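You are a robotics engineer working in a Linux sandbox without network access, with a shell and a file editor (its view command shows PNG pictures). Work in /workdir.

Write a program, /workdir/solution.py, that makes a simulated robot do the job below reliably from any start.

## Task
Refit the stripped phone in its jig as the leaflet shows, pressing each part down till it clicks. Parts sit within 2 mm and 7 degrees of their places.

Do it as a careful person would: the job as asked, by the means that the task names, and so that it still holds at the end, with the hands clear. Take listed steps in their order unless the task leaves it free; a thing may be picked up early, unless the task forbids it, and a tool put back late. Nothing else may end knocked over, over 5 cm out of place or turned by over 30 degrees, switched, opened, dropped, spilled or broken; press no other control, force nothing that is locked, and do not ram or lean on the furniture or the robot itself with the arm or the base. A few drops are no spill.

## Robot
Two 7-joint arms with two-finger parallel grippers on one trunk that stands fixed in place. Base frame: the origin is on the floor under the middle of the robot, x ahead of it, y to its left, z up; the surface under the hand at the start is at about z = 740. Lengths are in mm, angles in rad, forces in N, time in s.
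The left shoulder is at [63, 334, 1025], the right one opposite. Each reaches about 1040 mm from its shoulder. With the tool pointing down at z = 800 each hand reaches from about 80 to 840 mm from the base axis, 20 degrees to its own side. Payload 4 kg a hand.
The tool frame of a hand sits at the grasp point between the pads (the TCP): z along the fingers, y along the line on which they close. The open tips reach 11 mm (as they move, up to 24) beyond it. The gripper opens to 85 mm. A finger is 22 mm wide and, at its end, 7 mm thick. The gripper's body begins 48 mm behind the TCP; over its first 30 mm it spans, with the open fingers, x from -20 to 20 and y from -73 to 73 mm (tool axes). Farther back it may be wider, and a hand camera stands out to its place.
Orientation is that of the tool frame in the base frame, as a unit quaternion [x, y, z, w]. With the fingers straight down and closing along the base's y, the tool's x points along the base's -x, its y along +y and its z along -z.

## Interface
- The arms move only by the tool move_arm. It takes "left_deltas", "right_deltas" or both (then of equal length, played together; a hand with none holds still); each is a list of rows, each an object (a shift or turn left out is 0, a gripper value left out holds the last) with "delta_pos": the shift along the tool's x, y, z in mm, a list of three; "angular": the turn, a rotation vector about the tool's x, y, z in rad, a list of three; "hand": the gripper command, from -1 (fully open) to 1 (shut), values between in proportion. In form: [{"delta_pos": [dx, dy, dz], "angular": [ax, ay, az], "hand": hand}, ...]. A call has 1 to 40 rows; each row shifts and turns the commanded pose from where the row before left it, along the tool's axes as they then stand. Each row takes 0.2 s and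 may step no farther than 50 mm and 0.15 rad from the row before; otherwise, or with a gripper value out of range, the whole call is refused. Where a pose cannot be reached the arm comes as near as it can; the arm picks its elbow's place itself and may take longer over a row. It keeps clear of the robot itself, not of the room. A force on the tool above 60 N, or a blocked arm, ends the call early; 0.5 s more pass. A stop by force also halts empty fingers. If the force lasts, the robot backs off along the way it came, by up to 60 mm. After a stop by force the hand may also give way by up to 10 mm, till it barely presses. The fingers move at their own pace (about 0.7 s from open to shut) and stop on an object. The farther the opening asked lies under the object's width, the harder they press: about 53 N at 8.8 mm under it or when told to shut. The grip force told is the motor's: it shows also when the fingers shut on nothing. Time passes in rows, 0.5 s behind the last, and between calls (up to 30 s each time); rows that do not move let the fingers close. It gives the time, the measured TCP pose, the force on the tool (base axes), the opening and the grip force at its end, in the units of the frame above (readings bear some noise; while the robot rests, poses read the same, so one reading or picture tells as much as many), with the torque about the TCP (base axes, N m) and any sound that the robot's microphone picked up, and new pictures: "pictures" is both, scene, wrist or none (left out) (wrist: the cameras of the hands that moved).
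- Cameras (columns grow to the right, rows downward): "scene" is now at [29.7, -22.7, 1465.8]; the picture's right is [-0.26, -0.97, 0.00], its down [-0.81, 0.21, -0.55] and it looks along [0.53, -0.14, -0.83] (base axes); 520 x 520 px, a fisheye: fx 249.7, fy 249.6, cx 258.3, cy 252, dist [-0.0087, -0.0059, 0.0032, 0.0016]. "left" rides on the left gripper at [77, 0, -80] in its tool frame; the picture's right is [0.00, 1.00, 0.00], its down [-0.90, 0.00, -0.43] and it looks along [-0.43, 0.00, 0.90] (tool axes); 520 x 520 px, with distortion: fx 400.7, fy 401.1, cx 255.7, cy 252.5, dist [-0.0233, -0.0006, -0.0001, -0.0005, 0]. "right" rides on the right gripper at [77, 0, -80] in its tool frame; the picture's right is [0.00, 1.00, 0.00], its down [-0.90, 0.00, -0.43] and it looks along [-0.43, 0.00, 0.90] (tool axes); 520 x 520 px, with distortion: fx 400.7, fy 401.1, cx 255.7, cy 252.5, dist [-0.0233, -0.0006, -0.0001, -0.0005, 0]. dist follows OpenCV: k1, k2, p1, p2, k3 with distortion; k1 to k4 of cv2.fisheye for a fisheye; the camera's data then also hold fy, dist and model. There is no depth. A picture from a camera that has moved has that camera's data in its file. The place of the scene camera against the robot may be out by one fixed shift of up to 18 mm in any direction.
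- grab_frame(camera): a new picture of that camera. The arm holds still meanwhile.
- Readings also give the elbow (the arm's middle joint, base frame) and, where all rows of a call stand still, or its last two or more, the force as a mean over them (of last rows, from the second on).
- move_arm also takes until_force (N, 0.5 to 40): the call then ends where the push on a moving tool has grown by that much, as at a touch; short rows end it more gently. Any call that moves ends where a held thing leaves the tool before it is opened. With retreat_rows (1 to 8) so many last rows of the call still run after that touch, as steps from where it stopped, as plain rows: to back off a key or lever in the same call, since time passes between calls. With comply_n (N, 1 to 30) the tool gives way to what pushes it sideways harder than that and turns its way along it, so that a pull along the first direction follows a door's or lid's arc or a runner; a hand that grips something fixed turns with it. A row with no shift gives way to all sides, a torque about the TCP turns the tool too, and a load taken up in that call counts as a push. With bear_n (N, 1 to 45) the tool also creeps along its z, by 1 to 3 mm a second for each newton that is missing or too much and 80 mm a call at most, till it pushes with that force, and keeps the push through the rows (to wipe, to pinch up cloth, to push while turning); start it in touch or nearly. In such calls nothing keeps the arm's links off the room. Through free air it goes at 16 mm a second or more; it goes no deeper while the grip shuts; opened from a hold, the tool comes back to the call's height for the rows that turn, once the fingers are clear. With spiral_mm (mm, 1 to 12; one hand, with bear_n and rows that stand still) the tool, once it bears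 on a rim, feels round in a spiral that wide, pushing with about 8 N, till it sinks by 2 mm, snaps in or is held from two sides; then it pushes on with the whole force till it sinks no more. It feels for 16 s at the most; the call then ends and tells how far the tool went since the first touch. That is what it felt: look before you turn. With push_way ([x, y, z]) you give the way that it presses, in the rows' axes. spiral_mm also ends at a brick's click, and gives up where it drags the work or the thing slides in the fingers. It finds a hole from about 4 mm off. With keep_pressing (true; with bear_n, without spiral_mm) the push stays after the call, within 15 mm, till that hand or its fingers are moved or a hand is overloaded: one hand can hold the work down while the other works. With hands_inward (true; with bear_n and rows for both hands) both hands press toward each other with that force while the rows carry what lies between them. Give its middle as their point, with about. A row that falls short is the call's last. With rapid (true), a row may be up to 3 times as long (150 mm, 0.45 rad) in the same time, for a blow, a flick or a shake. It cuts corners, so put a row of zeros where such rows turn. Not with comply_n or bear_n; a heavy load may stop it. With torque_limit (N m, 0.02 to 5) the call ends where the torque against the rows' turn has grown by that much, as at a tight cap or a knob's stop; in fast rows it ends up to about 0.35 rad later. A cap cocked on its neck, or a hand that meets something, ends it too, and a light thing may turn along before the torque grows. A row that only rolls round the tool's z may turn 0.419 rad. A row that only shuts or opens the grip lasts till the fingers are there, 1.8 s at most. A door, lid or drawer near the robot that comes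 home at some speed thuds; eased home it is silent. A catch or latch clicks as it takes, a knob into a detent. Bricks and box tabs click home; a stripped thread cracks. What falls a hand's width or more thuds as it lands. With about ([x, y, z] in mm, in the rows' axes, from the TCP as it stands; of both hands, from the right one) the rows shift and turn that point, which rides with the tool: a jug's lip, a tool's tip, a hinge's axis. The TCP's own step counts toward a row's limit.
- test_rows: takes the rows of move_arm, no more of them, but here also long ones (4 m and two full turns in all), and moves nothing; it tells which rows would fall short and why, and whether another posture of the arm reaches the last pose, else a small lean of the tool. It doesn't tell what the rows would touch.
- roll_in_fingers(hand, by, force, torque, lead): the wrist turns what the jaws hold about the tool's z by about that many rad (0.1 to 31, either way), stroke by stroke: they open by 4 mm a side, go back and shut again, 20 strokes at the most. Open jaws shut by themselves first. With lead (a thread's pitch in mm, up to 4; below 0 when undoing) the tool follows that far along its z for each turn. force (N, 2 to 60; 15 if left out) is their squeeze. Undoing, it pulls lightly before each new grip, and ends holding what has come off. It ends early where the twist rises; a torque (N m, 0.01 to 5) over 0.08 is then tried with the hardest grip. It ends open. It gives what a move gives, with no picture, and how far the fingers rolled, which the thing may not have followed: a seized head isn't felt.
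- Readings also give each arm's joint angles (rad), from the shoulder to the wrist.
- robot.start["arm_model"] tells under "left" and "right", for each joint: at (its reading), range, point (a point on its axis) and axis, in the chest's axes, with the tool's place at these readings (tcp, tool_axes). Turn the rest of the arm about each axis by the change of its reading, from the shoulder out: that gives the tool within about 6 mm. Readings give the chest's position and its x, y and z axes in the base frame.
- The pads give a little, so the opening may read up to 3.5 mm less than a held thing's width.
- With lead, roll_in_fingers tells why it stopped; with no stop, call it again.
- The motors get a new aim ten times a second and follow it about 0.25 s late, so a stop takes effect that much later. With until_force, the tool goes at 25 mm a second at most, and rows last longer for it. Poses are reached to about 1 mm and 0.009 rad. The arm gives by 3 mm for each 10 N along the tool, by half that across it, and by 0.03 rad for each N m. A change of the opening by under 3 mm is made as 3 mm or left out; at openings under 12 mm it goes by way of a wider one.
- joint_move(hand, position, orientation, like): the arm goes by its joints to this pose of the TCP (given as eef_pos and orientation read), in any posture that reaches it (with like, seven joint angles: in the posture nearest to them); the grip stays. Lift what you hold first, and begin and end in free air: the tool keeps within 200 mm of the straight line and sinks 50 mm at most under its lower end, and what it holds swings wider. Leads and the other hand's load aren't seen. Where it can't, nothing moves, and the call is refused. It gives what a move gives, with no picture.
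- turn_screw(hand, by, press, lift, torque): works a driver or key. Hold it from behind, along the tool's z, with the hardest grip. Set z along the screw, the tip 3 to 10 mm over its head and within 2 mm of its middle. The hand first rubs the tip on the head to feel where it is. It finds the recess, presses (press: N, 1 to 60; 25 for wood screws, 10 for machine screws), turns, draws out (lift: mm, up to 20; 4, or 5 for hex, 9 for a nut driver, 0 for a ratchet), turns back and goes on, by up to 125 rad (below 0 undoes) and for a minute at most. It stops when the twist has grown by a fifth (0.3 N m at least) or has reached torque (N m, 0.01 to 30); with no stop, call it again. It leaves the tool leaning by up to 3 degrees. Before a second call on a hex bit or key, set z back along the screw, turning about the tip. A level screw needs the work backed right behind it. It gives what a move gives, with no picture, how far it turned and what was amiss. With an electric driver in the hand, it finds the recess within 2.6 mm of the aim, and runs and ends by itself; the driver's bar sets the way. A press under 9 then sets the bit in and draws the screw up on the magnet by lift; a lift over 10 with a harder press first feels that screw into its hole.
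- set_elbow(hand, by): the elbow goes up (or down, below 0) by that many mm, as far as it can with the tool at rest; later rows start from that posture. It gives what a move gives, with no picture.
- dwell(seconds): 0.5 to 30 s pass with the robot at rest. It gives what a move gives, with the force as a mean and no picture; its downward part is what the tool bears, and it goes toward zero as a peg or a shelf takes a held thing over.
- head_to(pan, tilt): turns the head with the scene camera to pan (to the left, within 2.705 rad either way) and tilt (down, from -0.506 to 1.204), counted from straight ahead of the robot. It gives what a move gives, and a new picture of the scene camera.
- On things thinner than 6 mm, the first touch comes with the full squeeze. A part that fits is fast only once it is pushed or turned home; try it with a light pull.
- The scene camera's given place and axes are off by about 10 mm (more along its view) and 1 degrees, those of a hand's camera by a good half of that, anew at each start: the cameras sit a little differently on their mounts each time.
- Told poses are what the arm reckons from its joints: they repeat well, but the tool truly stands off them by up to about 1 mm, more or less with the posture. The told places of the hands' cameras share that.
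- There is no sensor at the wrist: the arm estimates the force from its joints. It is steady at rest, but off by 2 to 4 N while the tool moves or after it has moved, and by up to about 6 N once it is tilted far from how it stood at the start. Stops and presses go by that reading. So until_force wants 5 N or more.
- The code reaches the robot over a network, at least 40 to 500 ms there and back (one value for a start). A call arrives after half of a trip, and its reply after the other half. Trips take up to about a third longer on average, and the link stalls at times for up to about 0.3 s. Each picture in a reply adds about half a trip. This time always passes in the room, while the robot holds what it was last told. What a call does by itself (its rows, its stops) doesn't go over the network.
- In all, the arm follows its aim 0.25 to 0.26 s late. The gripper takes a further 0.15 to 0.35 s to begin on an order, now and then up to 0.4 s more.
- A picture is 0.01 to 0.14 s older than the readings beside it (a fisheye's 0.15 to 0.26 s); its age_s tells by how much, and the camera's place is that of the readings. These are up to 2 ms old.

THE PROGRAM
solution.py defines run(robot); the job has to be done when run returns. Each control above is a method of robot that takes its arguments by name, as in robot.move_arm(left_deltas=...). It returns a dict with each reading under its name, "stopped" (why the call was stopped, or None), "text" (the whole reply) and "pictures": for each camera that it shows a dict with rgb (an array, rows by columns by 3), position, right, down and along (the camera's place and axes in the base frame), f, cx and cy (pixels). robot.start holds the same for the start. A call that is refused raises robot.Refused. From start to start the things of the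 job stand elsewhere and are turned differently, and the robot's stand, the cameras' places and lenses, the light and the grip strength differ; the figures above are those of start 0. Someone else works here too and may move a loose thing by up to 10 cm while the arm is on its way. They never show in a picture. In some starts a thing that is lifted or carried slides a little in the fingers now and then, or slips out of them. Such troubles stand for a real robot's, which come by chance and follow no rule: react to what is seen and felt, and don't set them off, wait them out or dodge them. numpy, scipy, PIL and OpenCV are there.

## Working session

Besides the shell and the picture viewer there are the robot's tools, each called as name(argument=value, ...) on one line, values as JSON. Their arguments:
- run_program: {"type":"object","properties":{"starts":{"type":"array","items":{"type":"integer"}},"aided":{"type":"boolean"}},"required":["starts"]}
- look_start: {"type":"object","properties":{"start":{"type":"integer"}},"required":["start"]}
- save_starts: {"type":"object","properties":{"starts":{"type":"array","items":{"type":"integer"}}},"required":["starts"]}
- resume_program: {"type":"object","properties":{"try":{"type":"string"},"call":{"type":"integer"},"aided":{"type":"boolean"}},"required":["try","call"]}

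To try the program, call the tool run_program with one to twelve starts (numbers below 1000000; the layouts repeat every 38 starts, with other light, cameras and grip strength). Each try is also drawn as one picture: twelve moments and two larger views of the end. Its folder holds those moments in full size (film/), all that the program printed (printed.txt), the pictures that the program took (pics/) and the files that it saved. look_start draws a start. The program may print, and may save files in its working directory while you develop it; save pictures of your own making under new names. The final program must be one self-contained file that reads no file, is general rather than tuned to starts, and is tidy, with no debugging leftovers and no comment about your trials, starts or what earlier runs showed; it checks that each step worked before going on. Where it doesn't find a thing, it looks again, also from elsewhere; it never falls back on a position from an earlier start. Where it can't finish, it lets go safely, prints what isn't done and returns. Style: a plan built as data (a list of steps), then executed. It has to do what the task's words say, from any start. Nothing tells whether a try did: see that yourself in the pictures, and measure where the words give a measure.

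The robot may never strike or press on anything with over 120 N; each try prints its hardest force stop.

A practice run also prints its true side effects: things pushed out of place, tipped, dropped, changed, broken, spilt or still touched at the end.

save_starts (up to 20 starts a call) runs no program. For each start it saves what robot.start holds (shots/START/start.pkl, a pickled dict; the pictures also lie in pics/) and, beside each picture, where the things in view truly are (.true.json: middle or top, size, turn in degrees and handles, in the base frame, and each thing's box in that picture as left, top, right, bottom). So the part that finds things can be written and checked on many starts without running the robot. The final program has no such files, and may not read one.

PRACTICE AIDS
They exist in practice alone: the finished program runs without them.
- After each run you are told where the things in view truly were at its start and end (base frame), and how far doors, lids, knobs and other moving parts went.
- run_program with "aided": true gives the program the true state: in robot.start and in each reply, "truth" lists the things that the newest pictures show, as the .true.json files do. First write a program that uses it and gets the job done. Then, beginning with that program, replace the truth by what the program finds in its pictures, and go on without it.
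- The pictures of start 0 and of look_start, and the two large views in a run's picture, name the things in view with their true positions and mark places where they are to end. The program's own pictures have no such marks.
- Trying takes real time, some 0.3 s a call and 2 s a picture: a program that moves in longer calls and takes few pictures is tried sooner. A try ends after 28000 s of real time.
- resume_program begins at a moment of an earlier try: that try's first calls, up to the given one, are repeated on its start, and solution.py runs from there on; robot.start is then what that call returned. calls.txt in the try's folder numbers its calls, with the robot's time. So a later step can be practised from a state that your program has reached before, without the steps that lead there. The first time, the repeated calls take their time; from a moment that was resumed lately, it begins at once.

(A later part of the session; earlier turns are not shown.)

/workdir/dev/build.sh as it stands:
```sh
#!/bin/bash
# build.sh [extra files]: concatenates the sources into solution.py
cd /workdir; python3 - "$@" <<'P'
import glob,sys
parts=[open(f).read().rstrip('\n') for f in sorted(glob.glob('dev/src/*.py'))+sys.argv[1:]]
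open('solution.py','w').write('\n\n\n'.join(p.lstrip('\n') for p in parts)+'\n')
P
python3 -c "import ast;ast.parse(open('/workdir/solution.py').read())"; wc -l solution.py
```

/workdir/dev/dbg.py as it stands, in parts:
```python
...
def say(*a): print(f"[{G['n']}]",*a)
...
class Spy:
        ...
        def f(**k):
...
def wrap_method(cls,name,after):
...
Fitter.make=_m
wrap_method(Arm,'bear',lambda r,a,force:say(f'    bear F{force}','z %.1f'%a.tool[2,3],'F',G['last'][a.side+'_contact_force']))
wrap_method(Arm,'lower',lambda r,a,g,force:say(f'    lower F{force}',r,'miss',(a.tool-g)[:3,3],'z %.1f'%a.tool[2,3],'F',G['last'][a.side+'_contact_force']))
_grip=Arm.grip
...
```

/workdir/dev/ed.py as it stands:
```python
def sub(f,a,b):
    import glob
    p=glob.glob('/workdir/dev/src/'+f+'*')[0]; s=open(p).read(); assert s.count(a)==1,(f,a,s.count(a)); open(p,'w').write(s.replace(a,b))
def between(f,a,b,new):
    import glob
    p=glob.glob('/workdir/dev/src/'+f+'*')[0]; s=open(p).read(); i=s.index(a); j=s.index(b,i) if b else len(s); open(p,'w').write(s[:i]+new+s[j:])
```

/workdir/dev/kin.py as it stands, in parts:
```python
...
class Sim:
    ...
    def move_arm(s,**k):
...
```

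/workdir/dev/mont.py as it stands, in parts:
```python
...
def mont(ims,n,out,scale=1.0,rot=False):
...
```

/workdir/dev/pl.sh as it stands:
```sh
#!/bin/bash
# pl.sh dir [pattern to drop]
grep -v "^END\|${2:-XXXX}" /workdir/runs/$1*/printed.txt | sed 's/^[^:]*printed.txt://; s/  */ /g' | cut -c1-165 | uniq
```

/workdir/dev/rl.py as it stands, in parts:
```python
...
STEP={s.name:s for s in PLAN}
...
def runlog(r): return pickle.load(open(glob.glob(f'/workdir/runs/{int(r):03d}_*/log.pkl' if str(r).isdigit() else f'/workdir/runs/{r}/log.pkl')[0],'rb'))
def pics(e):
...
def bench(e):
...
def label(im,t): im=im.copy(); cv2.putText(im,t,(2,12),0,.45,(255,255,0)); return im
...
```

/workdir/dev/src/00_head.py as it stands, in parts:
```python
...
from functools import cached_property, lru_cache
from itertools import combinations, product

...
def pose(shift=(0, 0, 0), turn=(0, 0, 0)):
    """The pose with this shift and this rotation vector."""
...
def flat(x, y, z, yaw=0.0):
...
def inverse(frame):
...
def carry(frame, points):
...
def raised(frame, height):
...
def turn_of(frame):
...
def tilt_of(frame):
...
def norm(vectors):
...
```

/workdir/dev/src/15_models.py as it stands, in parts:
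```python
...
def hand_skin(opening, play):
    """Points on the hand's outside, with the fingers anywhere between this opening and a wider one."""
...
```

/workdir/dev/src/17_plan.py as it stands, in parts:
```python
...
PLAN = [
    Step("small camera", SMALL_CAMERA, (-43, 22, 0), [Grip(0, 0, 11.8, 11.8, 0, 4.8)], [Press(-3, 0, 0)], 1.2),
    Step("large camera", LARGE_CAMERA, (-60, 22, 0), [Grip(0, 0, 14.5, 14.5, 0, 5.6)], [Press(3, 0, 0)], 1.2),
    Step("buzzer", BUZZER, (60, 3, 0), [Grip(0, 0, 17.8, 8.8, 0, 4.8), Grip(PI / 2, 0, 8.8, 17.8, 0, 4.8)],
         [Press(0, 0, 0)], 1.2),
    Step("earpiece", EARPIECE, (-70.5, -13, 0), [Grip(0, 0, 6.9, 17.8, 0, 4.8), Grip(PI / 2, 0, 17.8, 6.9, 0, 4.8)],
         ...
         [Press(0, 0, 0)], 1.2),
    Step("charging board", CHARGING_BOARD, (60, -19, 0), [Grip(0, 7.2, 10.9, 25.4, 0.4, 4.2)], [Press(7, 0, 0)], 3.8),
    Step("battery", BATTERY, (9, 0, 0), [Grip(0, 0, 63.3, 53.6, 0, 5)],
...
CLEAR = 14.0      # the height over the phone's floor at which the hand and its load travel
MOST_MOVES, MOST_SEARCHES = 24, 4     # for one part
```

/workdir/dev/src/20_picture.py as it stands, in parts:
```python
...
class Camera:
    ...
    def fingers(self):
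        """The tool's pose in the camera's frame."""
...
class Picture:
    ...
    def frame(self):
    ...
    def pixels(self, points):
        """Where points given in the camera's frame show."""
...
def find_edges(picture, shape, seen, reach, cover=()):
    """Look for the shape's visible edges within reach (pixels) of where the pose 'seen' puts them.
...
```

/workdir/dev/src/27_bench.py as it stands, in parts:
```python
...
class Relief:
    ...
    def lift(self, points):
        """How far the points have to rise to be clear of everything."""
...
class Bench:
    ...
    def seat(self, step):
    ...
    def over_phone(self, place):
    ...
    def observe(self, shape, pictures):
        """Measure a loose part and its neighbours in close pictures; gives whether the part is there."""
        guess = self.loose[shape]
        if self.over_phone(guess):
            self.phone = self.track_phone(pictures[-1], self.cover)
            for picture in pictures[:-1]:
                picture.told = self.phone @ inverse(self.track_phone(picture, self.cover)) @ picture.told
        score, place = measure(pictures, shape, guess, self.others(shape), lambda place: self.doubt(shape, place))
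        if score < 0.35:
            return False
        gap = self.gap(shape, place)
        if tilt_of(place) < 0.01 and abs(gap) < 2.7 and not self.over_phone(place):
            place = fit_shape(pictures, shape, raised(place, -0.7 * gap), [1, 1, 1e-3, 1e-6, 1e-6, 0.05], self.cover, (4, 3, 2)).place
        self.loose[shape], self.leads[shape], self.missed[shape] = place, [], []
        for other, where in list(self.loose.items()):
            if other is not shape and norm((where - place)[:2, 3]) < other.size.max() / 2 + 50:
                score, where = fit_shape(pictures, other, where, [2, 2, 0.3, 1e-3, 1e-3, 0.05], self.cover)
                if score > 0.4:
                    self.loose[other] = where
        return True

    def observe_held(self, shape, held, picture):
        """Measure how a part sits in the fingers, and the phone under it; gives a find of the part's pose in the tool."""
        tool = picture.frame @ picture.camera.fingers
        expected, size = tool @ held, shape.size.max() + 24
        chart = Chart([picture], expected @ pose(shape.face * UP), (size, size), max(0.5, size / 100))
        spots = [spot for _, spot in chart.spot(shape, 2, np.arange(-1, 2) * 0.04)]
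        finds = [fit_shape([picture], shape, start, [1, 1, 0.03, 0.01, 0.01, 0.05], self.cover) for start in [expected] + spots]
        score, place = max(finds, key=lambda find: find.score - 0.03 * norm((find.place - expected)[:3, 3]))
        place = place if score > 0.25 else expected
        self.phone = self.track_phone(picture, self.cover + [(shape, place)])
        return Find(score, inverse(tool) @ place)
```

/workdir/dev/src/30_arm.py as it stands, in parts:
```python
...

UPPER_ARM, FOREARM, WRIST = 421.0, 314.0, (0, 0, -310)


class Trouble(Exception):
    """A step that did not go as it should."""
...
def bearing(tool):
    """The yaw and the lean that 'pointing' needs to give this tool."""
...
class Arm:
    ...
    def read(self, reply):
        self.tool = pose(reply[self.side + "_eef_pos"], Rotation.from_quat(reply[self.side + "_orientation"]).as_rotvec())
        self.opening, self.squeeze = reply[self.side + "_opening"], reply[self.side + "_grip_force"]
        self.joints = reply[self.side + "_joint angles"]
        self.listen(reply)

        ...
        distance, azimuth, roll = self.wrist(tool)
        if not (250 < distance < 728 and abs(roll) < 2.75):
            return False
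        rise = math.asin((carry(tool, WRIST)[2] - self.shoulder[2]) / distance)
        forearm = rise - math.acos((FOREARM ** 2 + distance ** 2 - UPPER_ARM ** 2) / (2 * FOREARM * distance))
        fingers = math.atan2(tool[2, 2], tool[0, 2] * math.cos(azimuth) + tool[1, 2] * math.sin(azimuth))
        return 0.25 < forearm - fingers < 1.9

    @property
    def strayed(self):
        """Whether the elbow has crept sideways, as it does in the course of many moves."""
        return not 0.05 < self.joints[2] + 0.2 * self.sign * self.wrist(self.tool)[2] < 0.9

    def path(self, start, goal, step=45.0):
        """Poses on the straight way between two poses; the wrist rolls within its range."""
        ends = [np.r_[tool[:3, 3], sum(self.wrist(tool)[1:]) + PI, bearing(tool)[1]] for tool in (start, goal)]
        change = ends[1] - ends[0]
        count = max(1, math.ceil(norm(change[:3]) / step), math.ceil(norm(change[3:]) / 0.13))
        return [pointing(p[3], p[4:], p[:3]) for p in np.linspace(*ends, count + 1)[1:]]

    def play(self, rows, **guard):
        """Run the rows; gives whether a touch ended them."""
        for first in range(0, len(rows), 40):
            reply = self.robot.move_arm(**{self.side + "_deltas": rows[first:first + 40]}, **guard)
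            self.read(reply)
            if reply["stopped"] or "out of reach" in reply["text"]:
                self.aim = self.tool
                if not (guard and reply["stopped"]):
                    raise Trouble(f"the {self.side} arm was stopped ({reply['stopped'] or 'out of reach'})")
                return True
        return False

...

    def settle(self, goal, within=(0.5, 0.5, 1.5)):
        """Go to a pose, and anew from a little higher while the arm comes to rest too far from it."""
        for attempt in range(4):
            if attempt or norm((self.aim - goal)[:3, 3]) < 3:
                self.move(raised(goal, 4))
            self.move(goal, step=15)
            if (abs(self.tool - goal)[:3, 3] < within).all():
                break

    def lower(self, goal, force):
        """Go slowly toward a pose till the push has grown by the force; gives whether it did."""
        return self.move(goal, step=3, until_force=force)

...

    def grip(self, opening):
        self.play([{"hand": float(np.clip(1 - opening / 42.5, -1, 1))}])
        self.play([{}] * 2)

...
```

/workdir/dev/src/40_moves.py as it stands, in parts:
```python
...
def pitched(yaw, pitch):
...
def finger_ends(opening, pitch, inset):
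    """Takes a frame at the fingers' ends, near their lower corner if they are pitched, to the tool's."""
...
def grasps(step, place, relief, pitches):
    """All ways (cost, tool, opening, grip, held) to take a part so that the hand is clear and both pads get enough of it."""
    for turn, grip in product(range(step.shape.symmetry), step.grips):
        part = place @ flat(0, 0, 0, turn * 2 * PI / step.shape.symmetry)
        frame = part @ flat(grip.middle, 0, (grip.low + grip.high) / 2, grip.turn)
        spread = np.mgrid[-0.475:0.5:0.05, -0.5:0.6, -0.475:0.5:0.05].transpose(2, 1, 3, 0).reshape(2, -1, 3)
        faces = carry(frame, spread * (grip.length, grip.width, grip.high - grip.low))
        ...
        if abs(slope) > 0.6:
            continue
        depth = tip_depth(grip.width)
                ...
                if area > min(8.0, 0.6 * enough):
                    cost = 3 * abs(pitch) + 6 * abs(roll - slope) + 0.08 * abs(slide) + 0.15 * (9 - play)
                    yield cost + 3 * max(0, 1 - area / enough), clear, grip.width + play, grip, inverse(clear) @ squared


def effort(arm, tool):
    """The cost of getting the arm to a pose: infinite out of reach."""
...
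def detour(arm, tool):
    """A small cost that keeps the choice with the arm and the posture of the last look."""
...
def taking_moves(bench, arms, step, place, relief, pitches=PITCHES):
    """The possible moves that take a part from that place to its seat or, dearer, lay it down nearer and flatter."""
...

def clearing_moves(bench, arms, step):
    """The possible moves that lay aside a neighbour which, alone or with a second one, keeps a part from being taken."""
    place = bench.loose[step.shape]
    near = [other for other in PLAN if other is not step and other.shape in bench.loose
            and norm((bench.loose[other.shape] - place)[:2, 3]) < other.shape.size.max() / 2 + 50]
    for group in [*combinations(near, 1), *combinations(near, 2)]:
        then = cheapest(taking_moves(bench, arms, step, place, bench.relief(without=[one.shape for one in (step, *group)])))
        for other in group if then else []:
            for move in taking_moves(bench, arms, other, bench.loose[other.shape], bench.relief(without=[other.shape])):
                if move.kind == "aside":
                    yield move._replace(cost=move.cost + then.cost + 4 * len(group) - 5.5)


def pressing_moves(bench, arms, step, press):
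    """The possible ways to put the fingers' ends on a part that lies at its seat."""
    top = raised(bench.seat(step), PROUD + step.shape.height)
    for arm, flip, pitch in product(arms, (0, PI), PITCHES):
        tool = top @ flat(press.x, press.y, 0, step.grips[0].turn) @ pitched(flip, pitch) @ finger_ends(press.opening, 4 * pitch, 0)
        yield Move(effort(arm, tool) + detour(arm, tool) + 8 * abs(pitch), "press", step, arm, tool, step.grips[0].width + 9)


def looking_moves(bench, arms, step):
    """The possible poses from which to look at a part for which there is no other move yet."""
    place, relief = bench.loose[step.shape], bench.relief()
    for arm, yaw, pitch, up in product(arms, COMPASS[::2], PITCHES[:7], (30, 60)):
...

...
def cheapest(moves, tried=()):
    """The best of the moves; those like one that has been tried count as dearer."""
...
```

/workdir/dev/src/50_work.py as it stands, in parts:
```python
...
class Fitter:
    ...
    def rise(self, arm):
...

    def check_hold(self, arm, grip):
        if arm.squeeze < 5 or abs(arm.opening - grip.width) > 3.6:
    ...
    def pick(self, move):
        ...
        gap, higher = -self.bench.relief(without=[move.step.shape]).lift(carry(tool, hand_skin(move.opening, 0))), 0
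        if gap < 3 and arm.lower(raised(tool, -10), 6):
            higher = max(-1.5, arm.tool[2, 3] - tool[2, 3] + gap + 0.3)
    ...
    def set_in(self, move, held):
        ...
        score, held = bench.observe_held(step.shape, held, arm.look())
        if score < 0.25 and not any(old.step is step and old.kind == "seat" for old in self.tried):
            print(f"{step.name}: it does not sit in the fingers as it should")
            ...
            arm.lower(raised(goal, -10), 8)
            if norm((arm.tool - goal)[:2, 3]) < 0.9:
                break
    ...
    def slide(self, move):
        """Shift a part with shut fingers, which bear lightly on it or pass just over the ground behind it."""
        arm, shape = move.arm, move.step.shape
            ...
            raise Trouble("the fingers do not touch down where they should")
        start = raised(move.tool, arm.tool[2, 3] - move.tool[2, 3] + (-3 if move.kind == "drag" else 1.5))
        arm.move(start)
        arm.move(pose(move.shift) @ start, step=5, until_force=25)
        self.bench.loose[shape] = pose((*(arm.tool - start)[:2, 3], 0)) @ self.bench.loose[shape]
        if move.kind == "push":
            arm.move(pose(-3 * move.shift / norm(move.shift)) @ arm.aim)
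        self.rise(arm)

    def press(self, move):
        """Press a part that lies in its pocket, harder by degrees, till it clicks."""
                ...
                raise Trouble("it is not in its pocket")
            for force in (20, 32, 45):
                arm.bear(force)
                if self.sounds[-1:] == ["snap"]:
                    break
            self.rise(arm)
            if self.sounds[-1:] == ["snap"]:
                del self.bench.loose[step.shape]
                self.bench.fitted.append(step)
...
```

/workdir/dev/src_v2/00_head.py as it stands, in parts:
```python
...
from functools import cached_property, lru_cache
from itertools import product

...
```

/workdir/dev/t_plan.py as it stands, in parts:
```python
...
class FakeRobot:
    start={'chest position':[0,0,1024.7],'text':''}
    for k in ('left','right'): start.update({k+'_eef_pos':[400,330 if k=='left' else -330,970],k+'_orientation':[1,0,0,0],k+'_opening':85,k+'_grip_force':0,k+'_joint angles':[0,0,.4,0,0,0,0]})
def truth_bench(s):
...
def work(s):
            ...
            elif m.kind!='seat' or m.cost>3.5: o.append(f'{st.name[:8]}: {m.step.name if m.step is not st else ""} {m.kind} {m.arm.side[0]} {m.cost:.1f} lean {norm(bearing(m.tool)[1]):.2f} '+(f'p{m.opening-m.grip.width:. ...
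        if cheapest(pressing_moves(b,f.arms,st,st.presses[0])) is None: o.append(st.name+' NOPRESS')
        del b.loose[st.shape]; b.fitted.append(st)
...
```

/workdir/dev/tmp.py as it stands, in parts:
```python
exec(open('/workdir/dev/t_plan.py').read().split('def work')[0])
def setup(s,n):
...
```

```bash
cd /workdir; dev/pl.sh 029_start129 "bear F20\|bear F32\|choose.*press\|lead" | sed -n '1,/small camera: clicked/p' | cut -c1-135;  dev/pl.sh 029_start129 "bear F20\|bear F32\|choose.*press" | sed -n '/earpiece: clicked/,/main board: clicked/p' | cut -c1-135
```

```text
[58] survey 18 pictures
[58] choose small camera aside left cost 5.43 open 21 w 11.8 put 0 lean 0.00 at [719. 208.2 770.2] yaw -2.39
[66] measure small camera 0.63 (719.6,208.2,743.6 y41.6 t0) true(720,209,745 y43 t0) 
[66] choose small camera aside left cost 4.65 open 21 w 11.8 put 0 lean 0.00 at [719.8 208.6 770. ] yaw -2.40
[66] MAKE small camera aside
[69] lower F6 True miss [ 0.37 -0.88 8.71] z 768.7 F [-2.1, -1.9, 2.8]
[73] grip 7.8 -> 12.0 20.4N z 770.0
[77] lower F6 True miss [-0.04 -0.04 4.24] z 764.8 F [-3.1, -1.7, 2.3]
[80] after true(510,0,740 y45 t0) (509.9,0.1,739.1 y44.9 t0)
[80] choose small camera seat right cost 4.43 open 21 w 11.8 put 0.2 lean 0.20 at [508.5 1.5 766.7] yaw -0.79
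[88] measure small camera 0.70 (509.9,0.0,739.1 y45.4 t0) true(510,0,740 y45 t0) 
[88] choose small camera seat right cost 3.44 open 21 w 11.8 put 0.2 lean 0.20 at [508.4 1.5 766.7] yaw -0.78
[88] MAKE small camera seat
[93] lower F6 True miss [-0.38 0.37 9.01] z 765.7 F [-1.5, -0.3, 1.5]
[99] grip 7.8 -> 12.0 24.1N z 767.0
[102] held 0.47 shift [-0.03 -0.08 -0.01] turn [-0. 0. -0.] phone (726.0,-104.1,759.8 y-90.0 t0) true(748,-61,774 y0 t0)
[106] lower F8 True miss [ 0.75 -0.08 10.14] z 788.3 F [-2.5, -0.6, -0.2]
[109] after true(749,-61,761 y0 t0) (748.8,-61.1,761.1 y-89.9 t0)
[117] measure small camera 0.67 (748.6,-60.4,762.0 y-90.3 t0) true(749,-61,761 y0 t0) rel(-0.52,0.43,2.21 y-0.3 t0.0)
[117] MAKE small camera press
[125] lower F8 True miss [-0.19 0.22 10.31] z 793.0 F [-1.8, 0.7, 1.1]
[128] bear F45 z 786.2 F [-16.1, -16.1, 41.3]
small camera: it does not click
[132] after true(749,-61,761 y0 t0) (748.6,-60.4,762.0 y-90.3 t0)
[132] choose small camera seat right cost 4.13 open 21 w 11.8 put 0.2 lean 0.20 at [748.6 -58.4 789. ] yaw -1.58
[141] measure small camera 0.64 (747.4,-61.6,762.0 y17.3 t0) true(748,-62,762 y18 t0) rel(0.10,-0.11,2.19 y17.3 t0.0)
[141] choose small camera seat right cost 4.99 open 21 w 11.8 put 0.2 lean 0.21 at [745.1 -60.3 788.6] yaw -1.26
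[147] measure small camera 0.66 (747.3,-61.5,762.1 y18.8 t0) true(748,-62,762 y18 t0) rel(0.17,-0.37,2.29 y18.7 t0.0)
[147] choose small camera seat right cost 4.68 open 21 w 11.8 put 0.2 lean 0.21 at [745. -60.2 788.6] yaw -1.24
[147] MAKE small camera seat
[152] lower F6 True miss [0.43 0.28 8.19] z 786.8 F [-1.7, 1.1, 0.7]
[156] grip 7.8 -> 12.0 24.2N z 788.9
[159] held 0.40 shift [-0.48 -0.15 -0.1 ] turn [ 0.4 0. -1.6] phone (725.5,-104.5,759.8 y-90.0 t0) true(747,-62,773 y1 t4)
[161] move_arm ['heard: snap'] 
[161] lower F8 True miss [0.25 0.27 9.25] z 787.0 F [1.2, 1.5, -2.3]
[164] after true(748,-61,760 y-2 t0) (747.9,-61.3,760.2 y-90.4 t0)
[172] measure small camera 0.56 (747.5,-60.8,760.5 y-4.1 t0) true(748,-61,760 y-2 t0) rel(0.03,0.05,0.59 y-4.1 t0.0)
[172] MAKE small camera press
[180] lower F8 True miss [ 0.96 -0.46 9.38] z 792.2 F [0.3, -0.7, 2.1]
[182] after true(748,-61,760 y-2 t1) 
small camera: clicked home
earpiece: clicked home
[307] choose main board aside left cost 5.68 open 44 w 34.5 put 0 lean 0.00 at [730. 248. 769.1] yaw 1.16
[316] measure main board 0.57 (731.4,254.0,743.5 y66.7 t10) true(732,254,740 y67 t10) 
[316] choose main board aside left cost 6.83 open 44 w 34.5 put -0.1 lean 0.08 at [731.3 248. 767.3] yaw 1.15
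[316] MAKE main board aside
[319] lower F6 True miss [ 0.57 -0.72 6.99] z 764.3 F [-1.7, -3.2, 2.8]
[325] grip 30.5 -> 35.9 26.5N z 766.4
[329] lower F6 True miss [-0.22 0.34 5.1 ] z 764.1 F [-2.2, -2.7, 3.0]
[332] after true(510,0,740 y45 t0) (509.9,0.4,741.1 y45.0 t2)
[332] choose main board seat right cost 2.59 open 44 w 34.5 put 0 lean 0.00 at [503.7 -5.8 764.9] yaw -2.36
[340] measure main board 0.64 (510.2,0.6,738.7 y45.3 t0) true(510,0,740 y45 t0) 
[340] choose main board seat right cost 1.52 open 44 w 34.5 put 0 lean 0.00 at [504.3 -5.5 763.9] yaw -2.35
[340] MAKE main board seat
[345] lower F6 True miss [0.04 0.26 8.08] z 762.0 F [-0.8, -0.2, 1.2]
[349] grip 30.5 -> 34.8 25.7N z 764.4
[351] move_arm [] stopped in row 20 (right hand): the held thing left the tool; the commanded pose is now the measured one
main board: the right arm was stopped (stopped in row 20 (right hand): the held thing left the tool; the commanded pose is now the meas
[353] after true(701,-54,762 y-81 t5) (710.9,-58.2,762.1 y-89.6 t0)
[359] measure main board 0.63 (700.7,-53.8,763.6 y-80.9 t5) true(701,-54,762 y-81 t5) rel(-5.67,-10.04,3.87 y9.1 t4.9)
[359] choose main board aside right cost 5.49 open 44 w 34.5 put 0.1 lean 0.00 at [699.3 -45.4 788.4] yaw 1.73
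[359] MAKE main board aside
[365] lower F6 True miss [0.46 0.39 8.45] z 786.9 F [0.8, -1.0, 1.3]
[369] grip 30.5 -> 34.8 25.7N z 789.2
[373] lower F6 True miss [0.4 0.04 5.34] z 764.7 F [0.4, 0.9, -1.2]
[376] after true(510,1,740 y-90 t0) (510.4,0.0,740.5 y-90.0 t1)
[376] choose main board seat right cost 1.08 open 44 w 34.5 put 0 lean 0.00 at [510.4 8.8 764.6] yaw 1.57
[382] measure main board 0.70 (510.0,1.3,739.4 y-90.2 t0) true(510,1,740 y-90 t0) 
[382] choose main board seat right cost 0.85 open 44 w 34.5 put 0 lean 0.00 at [510. 9.9 764.1] yaw 1.57
[382] MAKE main board seat
[387] lower F6 True miss [ 0.09 -0.27 7.76] z 761.9 F [-1.8, 0.8, 0.5]
main board: the part is not in the fingers
[392] after true(603,-4,740 y-91 t0) (510.0,1.2,739.7 y-90.3 t0)
[392] choose main board seat right cost 1.19 open 44 w 34.5 put 0 lean 0.00 at [510. 9.9 764.1] yaw -1.58
[400] measure main board 0.01 (551.8,-15.0,739.1 y-0.2 t0) true(603,-4,740 y-91 t0) 
[400] lead main board None true(603,-4,740 y-91 t0)
[416] survey 4 pictures
[416] lead main board (602.6,-3.4,739.9 y-90.9 t0) true(603,-4,740 y-91 t0) 0.62
[416] choose main board seat right cost 1.60 open 44 w 34.5 put 0 lean 0.00 at [602.7 5.3 764.3] yaw -1.59
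[422] measure main board 0.64 (602.6,-3.4,740.3 y-90.6 t0) true(603,-4,740 y-91 t0) 
[422] choose main board seat right cost 0.80 open 44 w 34.5 put 0 lean 0.00 at [602.7 5.2 764.4] yaw -1.58
[422] MAKE main board seat
[427] lower F6 True miss [-0.3 0.13 7.68] z 762.1 F [-1.1, -0.2, -0.6]
main board: the part is not in the fingers
[432] after true(602,-4,740 y-90 t0) (602.6,-3.5,740.0 y-90.6 t0)
[432] choose main board seat right cost 1.20 open 44 w 34.5 put 0 lean 0.00 at [602.7 5.2 764.4] yaw 1.56
[440] measure main board 0.72 (601.5,-3.8,739.4 y-90.1 t0) true(602,-4,740 y-90 t0) 
[440] choose main board seat right cost 0.80 open 44 w 34.5 put 0 lean 0.00 at [601.6 4.8 764.1] yaw 1.57
[440] MAKE main board seat
[445] lower F6 True miss [-0.2 0.11 7.97] z 762.1 F [1.1, -0.5, 0.2]
[449] grip 30.5 -> 34.8 25.8N z 764.9
[452] held 0.47 shift [ 0.03 -0.13 -0. ] turn [-0.1 -1.1 0.2] phone (725.8,-104.5,760.0 y-90.0 t0) true(711,-59,774 y-90 t0)
[454] lower F8 True miss [ 0.75 0.01 10.55] z 786.3 F [-0.2, 0.4, 0.3]
[457] after true(711,-59,761 y-90 t0) (711.7,-59.0,761.7 y-90.0 t0)
[465] measure main board 0.64 (710.8,-58.8,760.9 y-89.5 t0) true(711,-59,761 y-90 t0) rel(0.08,-0.30,1.08 y0.5 t0.0)
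[465] MAKE main board press
[471] lower F8 True miss [ 0.42 0.12 10.36] z 789.8 F [-1.2, -0.8, -0.5]
[472] move_arm ['heard: snap'] None
[473] after true(711,-59,760 y-90 t0) 
main board: clicked home
```

```bash
cd /workdir; cat > dev/v_held.py <<'E'
exec(open('/workdir/dev/rl.py').read())
# v_held.py RUNS... : held pictures with low scores
ims=[]
lim=float(os.environ.get('LIM',0.45))
for r in sorted(sum([glob.glob(f'/workdir/runs/{a}*') for a in sys.argv[1:]],[])):
    if not os.path.exists(r+'/log.pkl'): continue
    for e in runlog(os.path.basename(r)):
        if e['kind']!='held': continue
        b=bench(e); sh=STEP[e['name']].shape; p=pics(e)[0]; f=b.observe_held(sh,e['held'],p)
        if f.score>lim: continue
        seen=p.camera.fingers@f.place; u,v=p.pixels(seen[:3,3]); H=45 if sh.size.max()<30 else 110; S=240/(2*H)
        im=cv2.resize(cv2.getRectSubPix(np.clip(p.data['rgb']*1.3,0,255).astype(np.uint8),(2*H,2*H),(float(u),float(v))),(240,240),interpolation=cv2.INTER_CUBIC)
        pts=find_edges(p,sh,seen,2,b.cover)[0]
        for q in (p.pixels(carry(seen,pts))-(u,v)+H)*S: cv2.circle(im,(int(q[0]),int(q[1])),1,(0,255,0),-1)
        ims.append(label(im,f"{r[-3:]} {e['n']} {f.score:.2f} {(f.place-e['held'])[0,3]:.1f}"))
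mont(ims[:20],5,'/tmp/a.png'); print(len(ims))
E
python3 dev/v_held.py 029
```

```text
16
```

View /tmp/a.png

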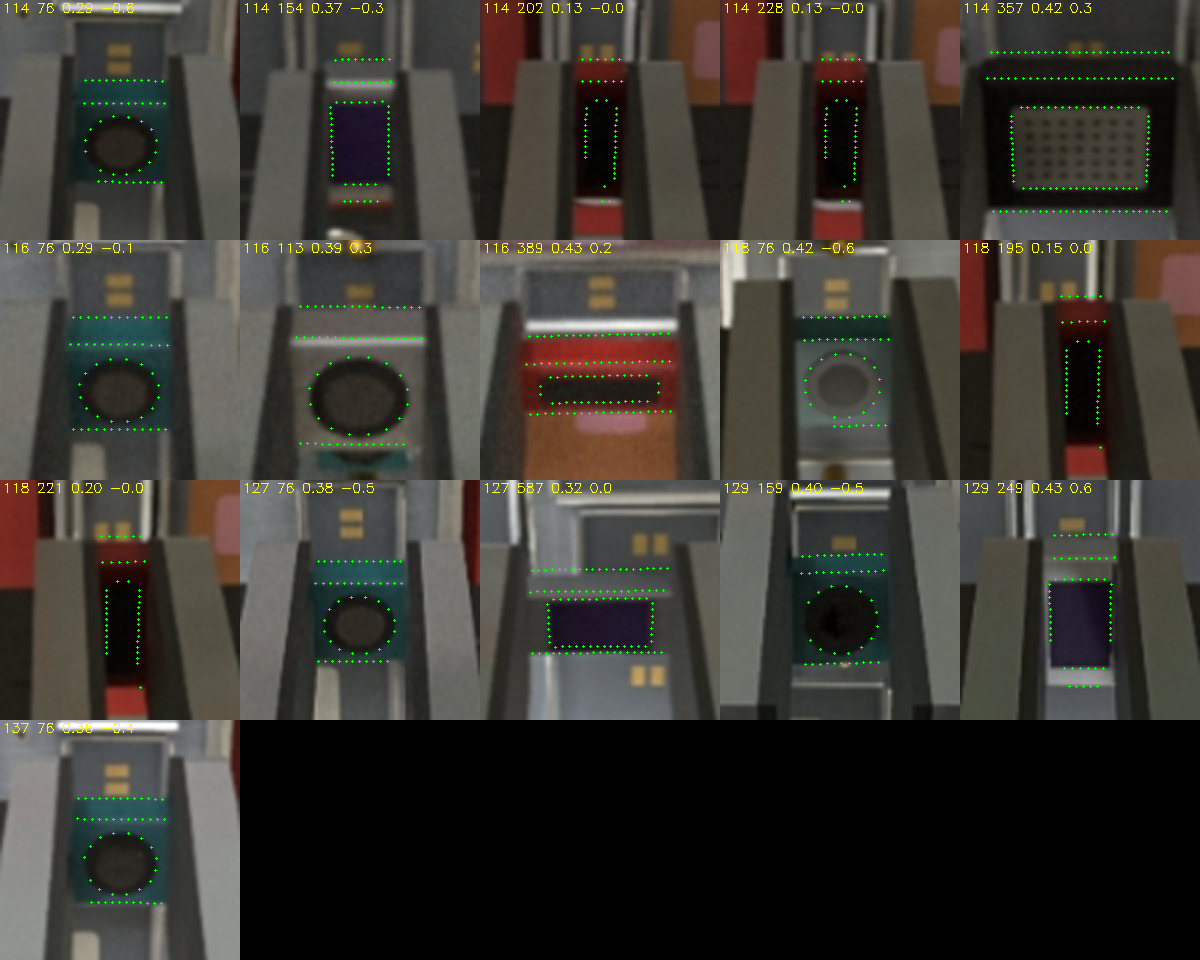

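```bash
cd /workdir; cat > /tmp/e.py <<'E'
exec(open('/workdir/dev/ed.py').read())
sub('30','''(0, 0, -310)
''','''(0, 0, -310)
STIFFNESS = (3.0, 3.0, 1.3)     # the force for each mm by which the aim lies beyond a tool that bears on something
''')
sub('30','''        self.joints = reply[self.side + "_joint angles"]
''','''        self.joints, self.force = reply[self.side + "_joint angles"], np.array(reply[self.side + "_contact_force"])
''')
between('30','    def play(','    def settle(','''    def rows(self, goals, step):
        """The rows that take the aim through the poses in turn."""
        rows = []
        for goal in goals:
            for waypoint in self.path(self.aim, goal, step):
                change, self.aim = inverse(self.aim) @ waypoint, waypoint
                rows.append({"delta_pos": change[:3, 3].tolist(), "angular": turn_of(change).tolist()})
        return rows

    def play(self, rows, **guard):
        """Run the rows; gives why they ended early, if they did."""
        for first in range(0, len(rows), 40):
            reply = self.robot.move_arm(**{self.side + "_deltas": rows[first:first + 40]}, **guard)
            self.read(reply)
            if reply["stopped"] or "out of reach" in reply["text"]:
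                self.aim = self.tool
                return reply["stopped"] or "out of reach"
        return None

    def move(self, goal, step=45.0):
        """Go to a pose through free air."""
        stop = self.play(self.rows([goal], step) + [{}] * 2)
        if stop:
            raise Trouble(f"the {self.side} arm: {stop}")
        miss = inverse(self.aim) @ self.tool
        self.aim = self.aim @ pose(0.4 * miss[:3, 3], 0.4 * turn_of(miss))

''')
between('30','    def lower(','    def grip(','''    def feel(self, force, *goals):
        """Go slowly through the poses till the push has grown by the force; gives whether it did."""
        return bool(self.play(self.rows(goals, 3), until_force=force))

    def bear(self, force):
        """Push straight down with about this force; the aim also yields sideways, as a slanting push jams a part."""
        shift = (self.force - force * UP) / STIFFNESS
        inward = (self.shoulder - self.aim[:3, 3]) * (1, 1, 0)
        self.play(self.rows([pose(shift - 0.15 * shift[2] * inward / norm(inward)) @ self.aim], 4) + [{}] * 3)

''')
import re
p='/workdir/dev/src/50_work.py'; s=open(p).read()
s=re.sub(r'arm\.lower\((raised\([a-z_.]+, -\d+\)), (\d+)\)',r'arm.feel(\2, \1)',s); assert 'arm.lower' not in s; open(p,'w').write(s)
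between('50','        start = raised(move.tool, arm.tool','        self.bench.loose[shape] = pose','''        start = raised(move.tool, arm.tool[2, 3] - move.tool[2, 3] - (3 if move.kind == "drag" else 1.5))
        arm.feel(25, start, pose(move.shift) @ start)
''')
sub('50','''        if move.kind == "push":
            arm.move(pose(-3 * move.shift / norm(move.shift)) @ arm.aim)
''','''        if move.kind == "push":
            arm.move(pose(3 * UP - 3 * move.shift / norm(move.shift)) @ arm.aim)
''')
sub('50','which bear lightly on it or pass just over the ground behind it','which bear lightly on it or on the ground behind it')
sub('50','''            for force in (20, 32, 45):
                arm.bear(force)
                if self.sounds[-1:] == ["snap"]:
                    break
            self.rise(arm)
            if self.sounds[-1:] == ["snap"]:
''','''            touch = arm.aim
            for force in PRESS_FORCES:
                arm.bear(force)
                if self.clicked or arm.tool[2, 3] < touch[2, 3] - 4:
                    break
            arm.move(touch, step=6)
            self.rise(arm)
            if self.clicked:
''')
sub('50','''            if norm((arm.tool - goal)[:2, 3]) < 0.9:''','''            if self.clicked or norm((arm.tool - goal)[:2, 3]) < 0.9:''')
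sub('50','''    def check_hold(''','''    @property
    def clicked(self):
        """Whether the part in work has been heard to snap in, and not to come loose again."""
        return [sound for sound in self.sounds if sound in ("snap", "pop")][-1:] == ["snap"]

    def check_hold(''')
sub('50','if score < 0.25 and not any','if score < 0.1 and not any')
sub('17','MOST_MOVES, MOST','PRESS_FORCES = (18, 24, 30, 35, 40, 44, 44)\nMOST_MOVES, MOST')
sub('17','[Press(-3, 0, 0)]','[Press(0, 0, 0)]'); sub('17','[Press(3, 0, 0)]','[Press(0, 0, 0)]'); sub('17','[Press(7, 0, 0)]','[Press(4, 0, 0)]')
between('40','def clearing_moves','def looking_moves','''def clearing_moves(bench, arms, step):
    """The possible moves that lay a part's neighbour aside; dear ones unless the part can then be taken."""
    place = bench.loose[step.shape]
    for other in PLAN:
        where = bench.loose.get(other.shape)
        room = math.inf if other is step or where is None else norm((where - place)[:2, 3]) - other.shape.size.max() / 2
        if room < 50:
            then = cheapest(taking_moves(bench, arms, step, place, bench.relief(without=[step.shape, other.shape])))
            for move in taking_moves(bench, arms, other, where, bench.relief(without=[other.shape])):
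                if move.kind == "aside" and (then or room < 30):
                    yield move._replace(cost=move.cost + (then.cost - 1.5 if then else 5 + room / 10))


def pressing_moves(bench, arms, step, press):
    """The possible ways to put the fingers' ends on a part that lies at its seat, and on nothing beside it."""
    spot = bench.seat(step) @ flat(press.x, press.y, step.shape.height, step.grips[0].turn)
    relief, skin = bench.relief(without=[step.shape]), hand_skin(press.opening, 0)
    for arm, flip, pitch, slide in product(arms, (0, PI), PITCHES, (0, -3.5, 3.5)):
        tool = spot @ pose((slide, 0, 0)) @ pitched(flip, pitch) @ finger_ends(press.opening, 4 * pitch, 0)
        cost = effort(arm, tool) + detour(arm, tool) + 8 * abs(pitch) + abs(slide) * (0.3 if pitch else 0.03)
        yield Move(cost + 3 * max(0, relief.lift(carry(tool, skin))), "press", step, arm, raised(tool, PROUD), step.grips[0].width + 9)


''')
sub('00','import combinations, product','import product')
sub('40','0.15 * (9 - play)\n','0.15 * (9 - play) + 0.6 * (grip.width < 8)\n')
between('27','        if tilt_of(place) < 0.01 and abs(gap)','        self.loose[shape], self.leads','''        if abs(gap) < 2.7 and not self.over_phone(place):
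            ray = place[:3, 3] - np.mean([picture.frame[:3, 3] for picture in pictures], 0)
            place = pose(-0.8 * gap * ray / ray[2]) @ place
''')
sub('27','score > 0.25 else expected','score > 0.22 else expected')
p='/workdir/dev/dbg.py'; s=open(p).read()
i=s.index("wrap_method(Arm,'lower'"); j=s.index('_init=')
s=s[:i]+'''wrap_method(Arm,'feel',lambda r,a,force,*g:say(f'    feel F{force}',r,'miss',(a.tool-g[-1])[:3,3],'z %.1f'%a.tool[2,3]))
_grip=Arm.grip
def _g(a,o):
    was=a.opening; _grip(a,o)
    if o>0 and (a.squeeze>3 or G.get('pick') and o<was-7): say(f'    grip {o:.1f} -> {a.opening} {a.squeeze}N z {a.tool[2,3]:.1f}')
Arm.grip=_g
_pick=Fitter.pick
def _p(f,m):
    G['pick']=1
    try: return _pick(f,m)
    finally: G['pick']=0
Fitter.pick=_p
'''+s[j:]
s=s.replace("'z %.1f'%a.tool[2,3],'F',G['last'][a.side+'_contact_force']))","a.tool[:3,3].round(1),'F',a.force))")
open(p,'w').write(s)
p='/workdir/dev/t_plan.py'; s=open(p).read()
s=s.replace("k+'_grip_force':0,","k+'_grip_force':0,k+'_contact_force':[0,0,0],")
s=s.replace("if cheapest(pressing_moves(b,f.arms,st,st.presses[0])) is None: o.append(st.name+' NOPRESS')","m=cheapest(pressing_moves(b,f.arms,st,st.presses[0]))\n        if m is None or m.cost>1.6 or os.environ.get('PR'): o.append(f'PRESS {st.name[:8]} '+('NONE' if m is None else f'{m.cost:.1f} {norm(bearing(m.tool)[1]):.2f} {carry(inverse(b.seat(st))@m.tool,(0,0,24))[:2].round(1)}'))").replace("NAME={","import os\nNAME={")
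open(p,'w').write(s)
E
python3 /tmp/e.py; dev/build.sh; grep -n "arm.move(\|\.feel(" dev/src/50_work.py; PR=1 python3 dev/t_plan.py 0 15
```

```text
1641 solution.py
40:            arm.move(clear, step=12)
46:            arm.move(goal, step=step)
56:                    arm.move(stop, step=step)
227:        if gap < 3 and arm.feel(6, raised(tool, -10)):
266:            arm.feel(8, raised(goal, -10))
287:                arm.move(raised(tool, 7), step=12)
288:                arm.feel(6, raised(tool, -5))
296:        if not arm.feel(6, raised(move.tool, -8)) or arm.tool[2, 3] > move.tool[2, 3] + 3:
299:        arm.feel(25, start, pose(move.shift) @ start)
302:            arm.move(pose(3 * UP - 3 * move.shift / norm(move.shift)) @ arm.aim)
313:            if not arm.feel(8, raised(move.tool, -10)):
320:            arm.move(touch, step=6)
333:            arm.feel(6, raised(arm.aim, -60))
0 14s PRESS small ca 0.9 0.00 [-3.5  0. ] | PRESS large ca 0.9 0.00 [3.5 0. ] | PRESS buzzer 0.8 0.00 [0. 0.] | PRESS earpiece 0.8 0.00 [0. 0.] | PRESS main boa 0.8 0.00 [-3.5  0. ] | PRESS camera c 0.8 0.00 [0. 0.] | PRESS speaker 0.5 0.00 [0. 0.] | charging:  push r 7.1 lean 0.00 [ -0. -79.] | PRESS charging 0.8 0.00 [4. 0.] | PRESS battery 0.8 0.00 [0. 0.] | PRESS ribbon 0.8 0.00 [0. 0.] | PRESS plug gua 0.8 0.00 [0. 0.]
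15 21s small ca:  aside l 5.4 lean 0.00 p9 | PRESS small ca 3.2 0.20 [-10.7  -0. ] | large ca:  seat r 4.9 lean 0.35 p9 | PRESS large ca 4.3 0.35 [-10.3  -0. ] | PRESS buzzer 1.2 0.00 [0. 0.] | earpiece:  seat r 5.4 lean 0.35 p5 | PRESS earpiece 1.6 0.00 [0. 0.] | PRESS main boa 1.4 0.00 [-3.5  0. ] | camera c:  aside l 5.3 lean 0.00 p9 | PRESS camera c 4.2 0.35 [-10.2  -0. ] | PRESS speaker 1.0 0.00 [0. 0.] | PRESS charging 0.9 0.00 [4. 0.] | PRESS battery 1.4 0.00 [0. 0.] | PRESS ribbon 1.1 0.00 [0. 0.] | plug gua:  seat r 4.8 lean 0.35 p9 | PRESS plug gua 1.3 0.00 [0. 0.]
```

```bash
cd /workdir; cat > /tmp/x.py <<'E'
def run(robot):
    s=[]; arm=Arm(robot,'left',s)
    for k in range(2):
        touch=arm.aim
        for f in PRESS_FORCES:
            arm.bear(f); print(f,arm.tool[:3,3],arm.force,(arm.aim-arm.tool)[:3,3].round(1),s)
        arm.move(touch,step=6); print('rel',arm.tool[:3,3],arm.force)
        arm.move(raised(touch,8)); print('up',arm.tool[:3,3],arm.force)
        arm.feel(8,raised(touch,-10))
    arm.move(raised(touch,8))
    print(' '*3000)
E
dev/build.sh /tmp/x.py
```

```text
1654 solution.py
```

resume_program(try="029_start118", call=171, aided=true)

```text
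start 118: the program ran to its end; ended at 319 s after 21 calls; force stops 0; side effects: none; picture: runs/033_start118/film.png
truly, at the start (base frame, mm): large camera middle [704.0, 279.0, 755.0], turned -84.0 degrees; small camera middle [763.0, 78.0, 743.0], turned -178.0 degrees; earpiece middle [594.0, 51.0, 742.0], turned 130.0 degrees; camera clamp middle [633.0, 377.0, 755.0], turned -84.0 degrees; main board middle [535.0, -38.0, 742.0], turned -142.0 degrees; plug guard middle [889.0, 329.0, 743.0], turned -155.0 degrees; buzzer motor middle [724.0, 188.0, 742.0], turned -56.0 degrees; charging board middle [599.0, -131.0, 747.0], turned 129.0 degrees; speaker box middle [570.0, -307.0, 755.0], turned -73.0 degrees; flat battery pack middle [613.0, -195.0, 754.0], turned -73.0 degrees; ribbon link middle [685.0, -205.0, 754.0], turned -73.0 degrees; beige module board middle [604.0, -229.0, 746.0], turned -73.0 degrees; stripped phone middle [676.0, 45.0, 762.0], turned -90.0 degrees; grey module board middle [643.0, 333.0, 746.0], turned -84.0 degrees
truly, at the end (base frame, mm): earpiece middle [594.0, 51.0, 742.0], turned 130.0 degrees; main board middle [535.0, -38.0, 742.0], turned -142.0 degrees; buzzer motor middle [679.0, -15.0, 763.0], turned -90.0 degrees; charging board middle [599.0, -131.0, 747.0], turned 129.0 degrees; flat battery pack middle [613.0, -195.0, 754.0], turned -73.0 degrees; ribbon link middle [685.0, -205.0, 754.0], turned -73.0 degrees; stripped phone middle [676.0, 45.0, 762.0], turned -90.0 degrees; refit leaflet middle [905.0, -53.0, 873.0], turned -91.0 degrees; beige module board middle [604.0, -229.0, 746.0], turned -73.0 degrees; grey module board middle [643.0, 333.0, 746.0], turned -84.0 degrees
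```

```bash
cd /workdir; cat runs/033_start118/printed.txt | cut -c1-200 | sed 's/ *$//'
```

```text
18 [680.3 -15.1 789.9] [-3.6  2.1 14.4] [ -2.    1.  -12.7] []
24 [679.7 -14.8 788.8] [-4.4  3.  20.8] [ -3.6   2.  -18.9] ['snap']
30 [679.5 -14.7 788.7] [-2.6  2.2 27.8] [ -5.8   3.4 -25.9] ['snap']
35 [679.4 -14.6 788.6] [-4.3  2.8 34.3] [ -7.2   4.4 -31.4] ['snap']
40 [679.2 -14.5 788.6] [-2.2  1.7 38.2] [ -9.1   5.6 -35.7] ['snap']
44 [679.5 -14.3 789.3] [-2.2  0.9  2.7] [0. 0. 0.] ['snap']
44 [679.  -14.2 788.6] [-10.    5.4  38. ] [ -4.4   2.5 -31.1] ['snap']
rel [679.9 -14.8 789.2] [-1.1  1.4  0.7]
up [680.5 -15.3 796.9] [-1.3 -0.3 -2.4]
18 [680.6 -15.4 788.7] [-4.3  1.1 14.1] [ -2.3   1.1 -13.9] ['snap']
24 [680.5 -15.4 788.6] [-5.3  3.  22. ] [ -4.7   2.  -21.4] ['snap']
30 [680.2 -15.2 788.5] [-3.1  1.5 28.9] [ -6.9   3.2 -27.4] ['snap']
35 [680.1 -15.2 788.4] [-3.   1.2 33.1] [ -8.5   4.1 -32. ] ['snap']
40 [680.5 -15.1 789.2] [-2.7  0.6  2.3] [0. 0. 0.] ['snap']
44 [680.3 -15.  788.4] [-10.8   6.1  37. ] [ -4.9   2.4 -31.3] ['snap']
44 [679.9 -14.9 788.7] [-6.3  2.5 41.9] [ -8.8   4.8 -37. ] ['snap']
rel [680.7 -15.4 789.1] [ 0.5 -0.6  1. ]
up [680.7 -16.1 795.1] [-2.1 -1.1  0.3]
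```

```bash
cd /workdir; awk 'NR%8==0' /tmp/mon.txt | tail -22 | tr '\n' '|'; dev/build.sh dev/dbg.py; cp -r dev/src dev/src_v3
```

```text
06:45:30 18 1294 2690 0.73|06:49:31 18 1331 2653 1.54|06:53:31 18 1384 2600 1.43|06:57:31 18 1443 2540 1.22|07:01:31 18 1525 2459 1.17|07:05:31 15 1373 2611 0.86|07:09:31 15 1423 2561 0.59|07:13:32 12 1221 2762 0.37|07:17:32 12 1259 2725 0.21|07:21:32 9 1039 2945 0.24|07:25:32 9 1048 2936 0.44|07:29:32 3 563 3421 0.63|07:33:33 0 342 3642 0.05|07:37:33 3 359 3625 0.04|07:41:33 3 351 3633 0.00|07:45:34 0 320 3664 0.00|07:49:34 3 371 3612 0.03|07:53:34 3 360 3623 0.02|07:57:34 0 323 3661 0.03|08:01:34 0 333 3651 0.01|08:05:34 0 347 3637 0.16|08:09:34 0 326 3657 0.03|1722 solution.py
```

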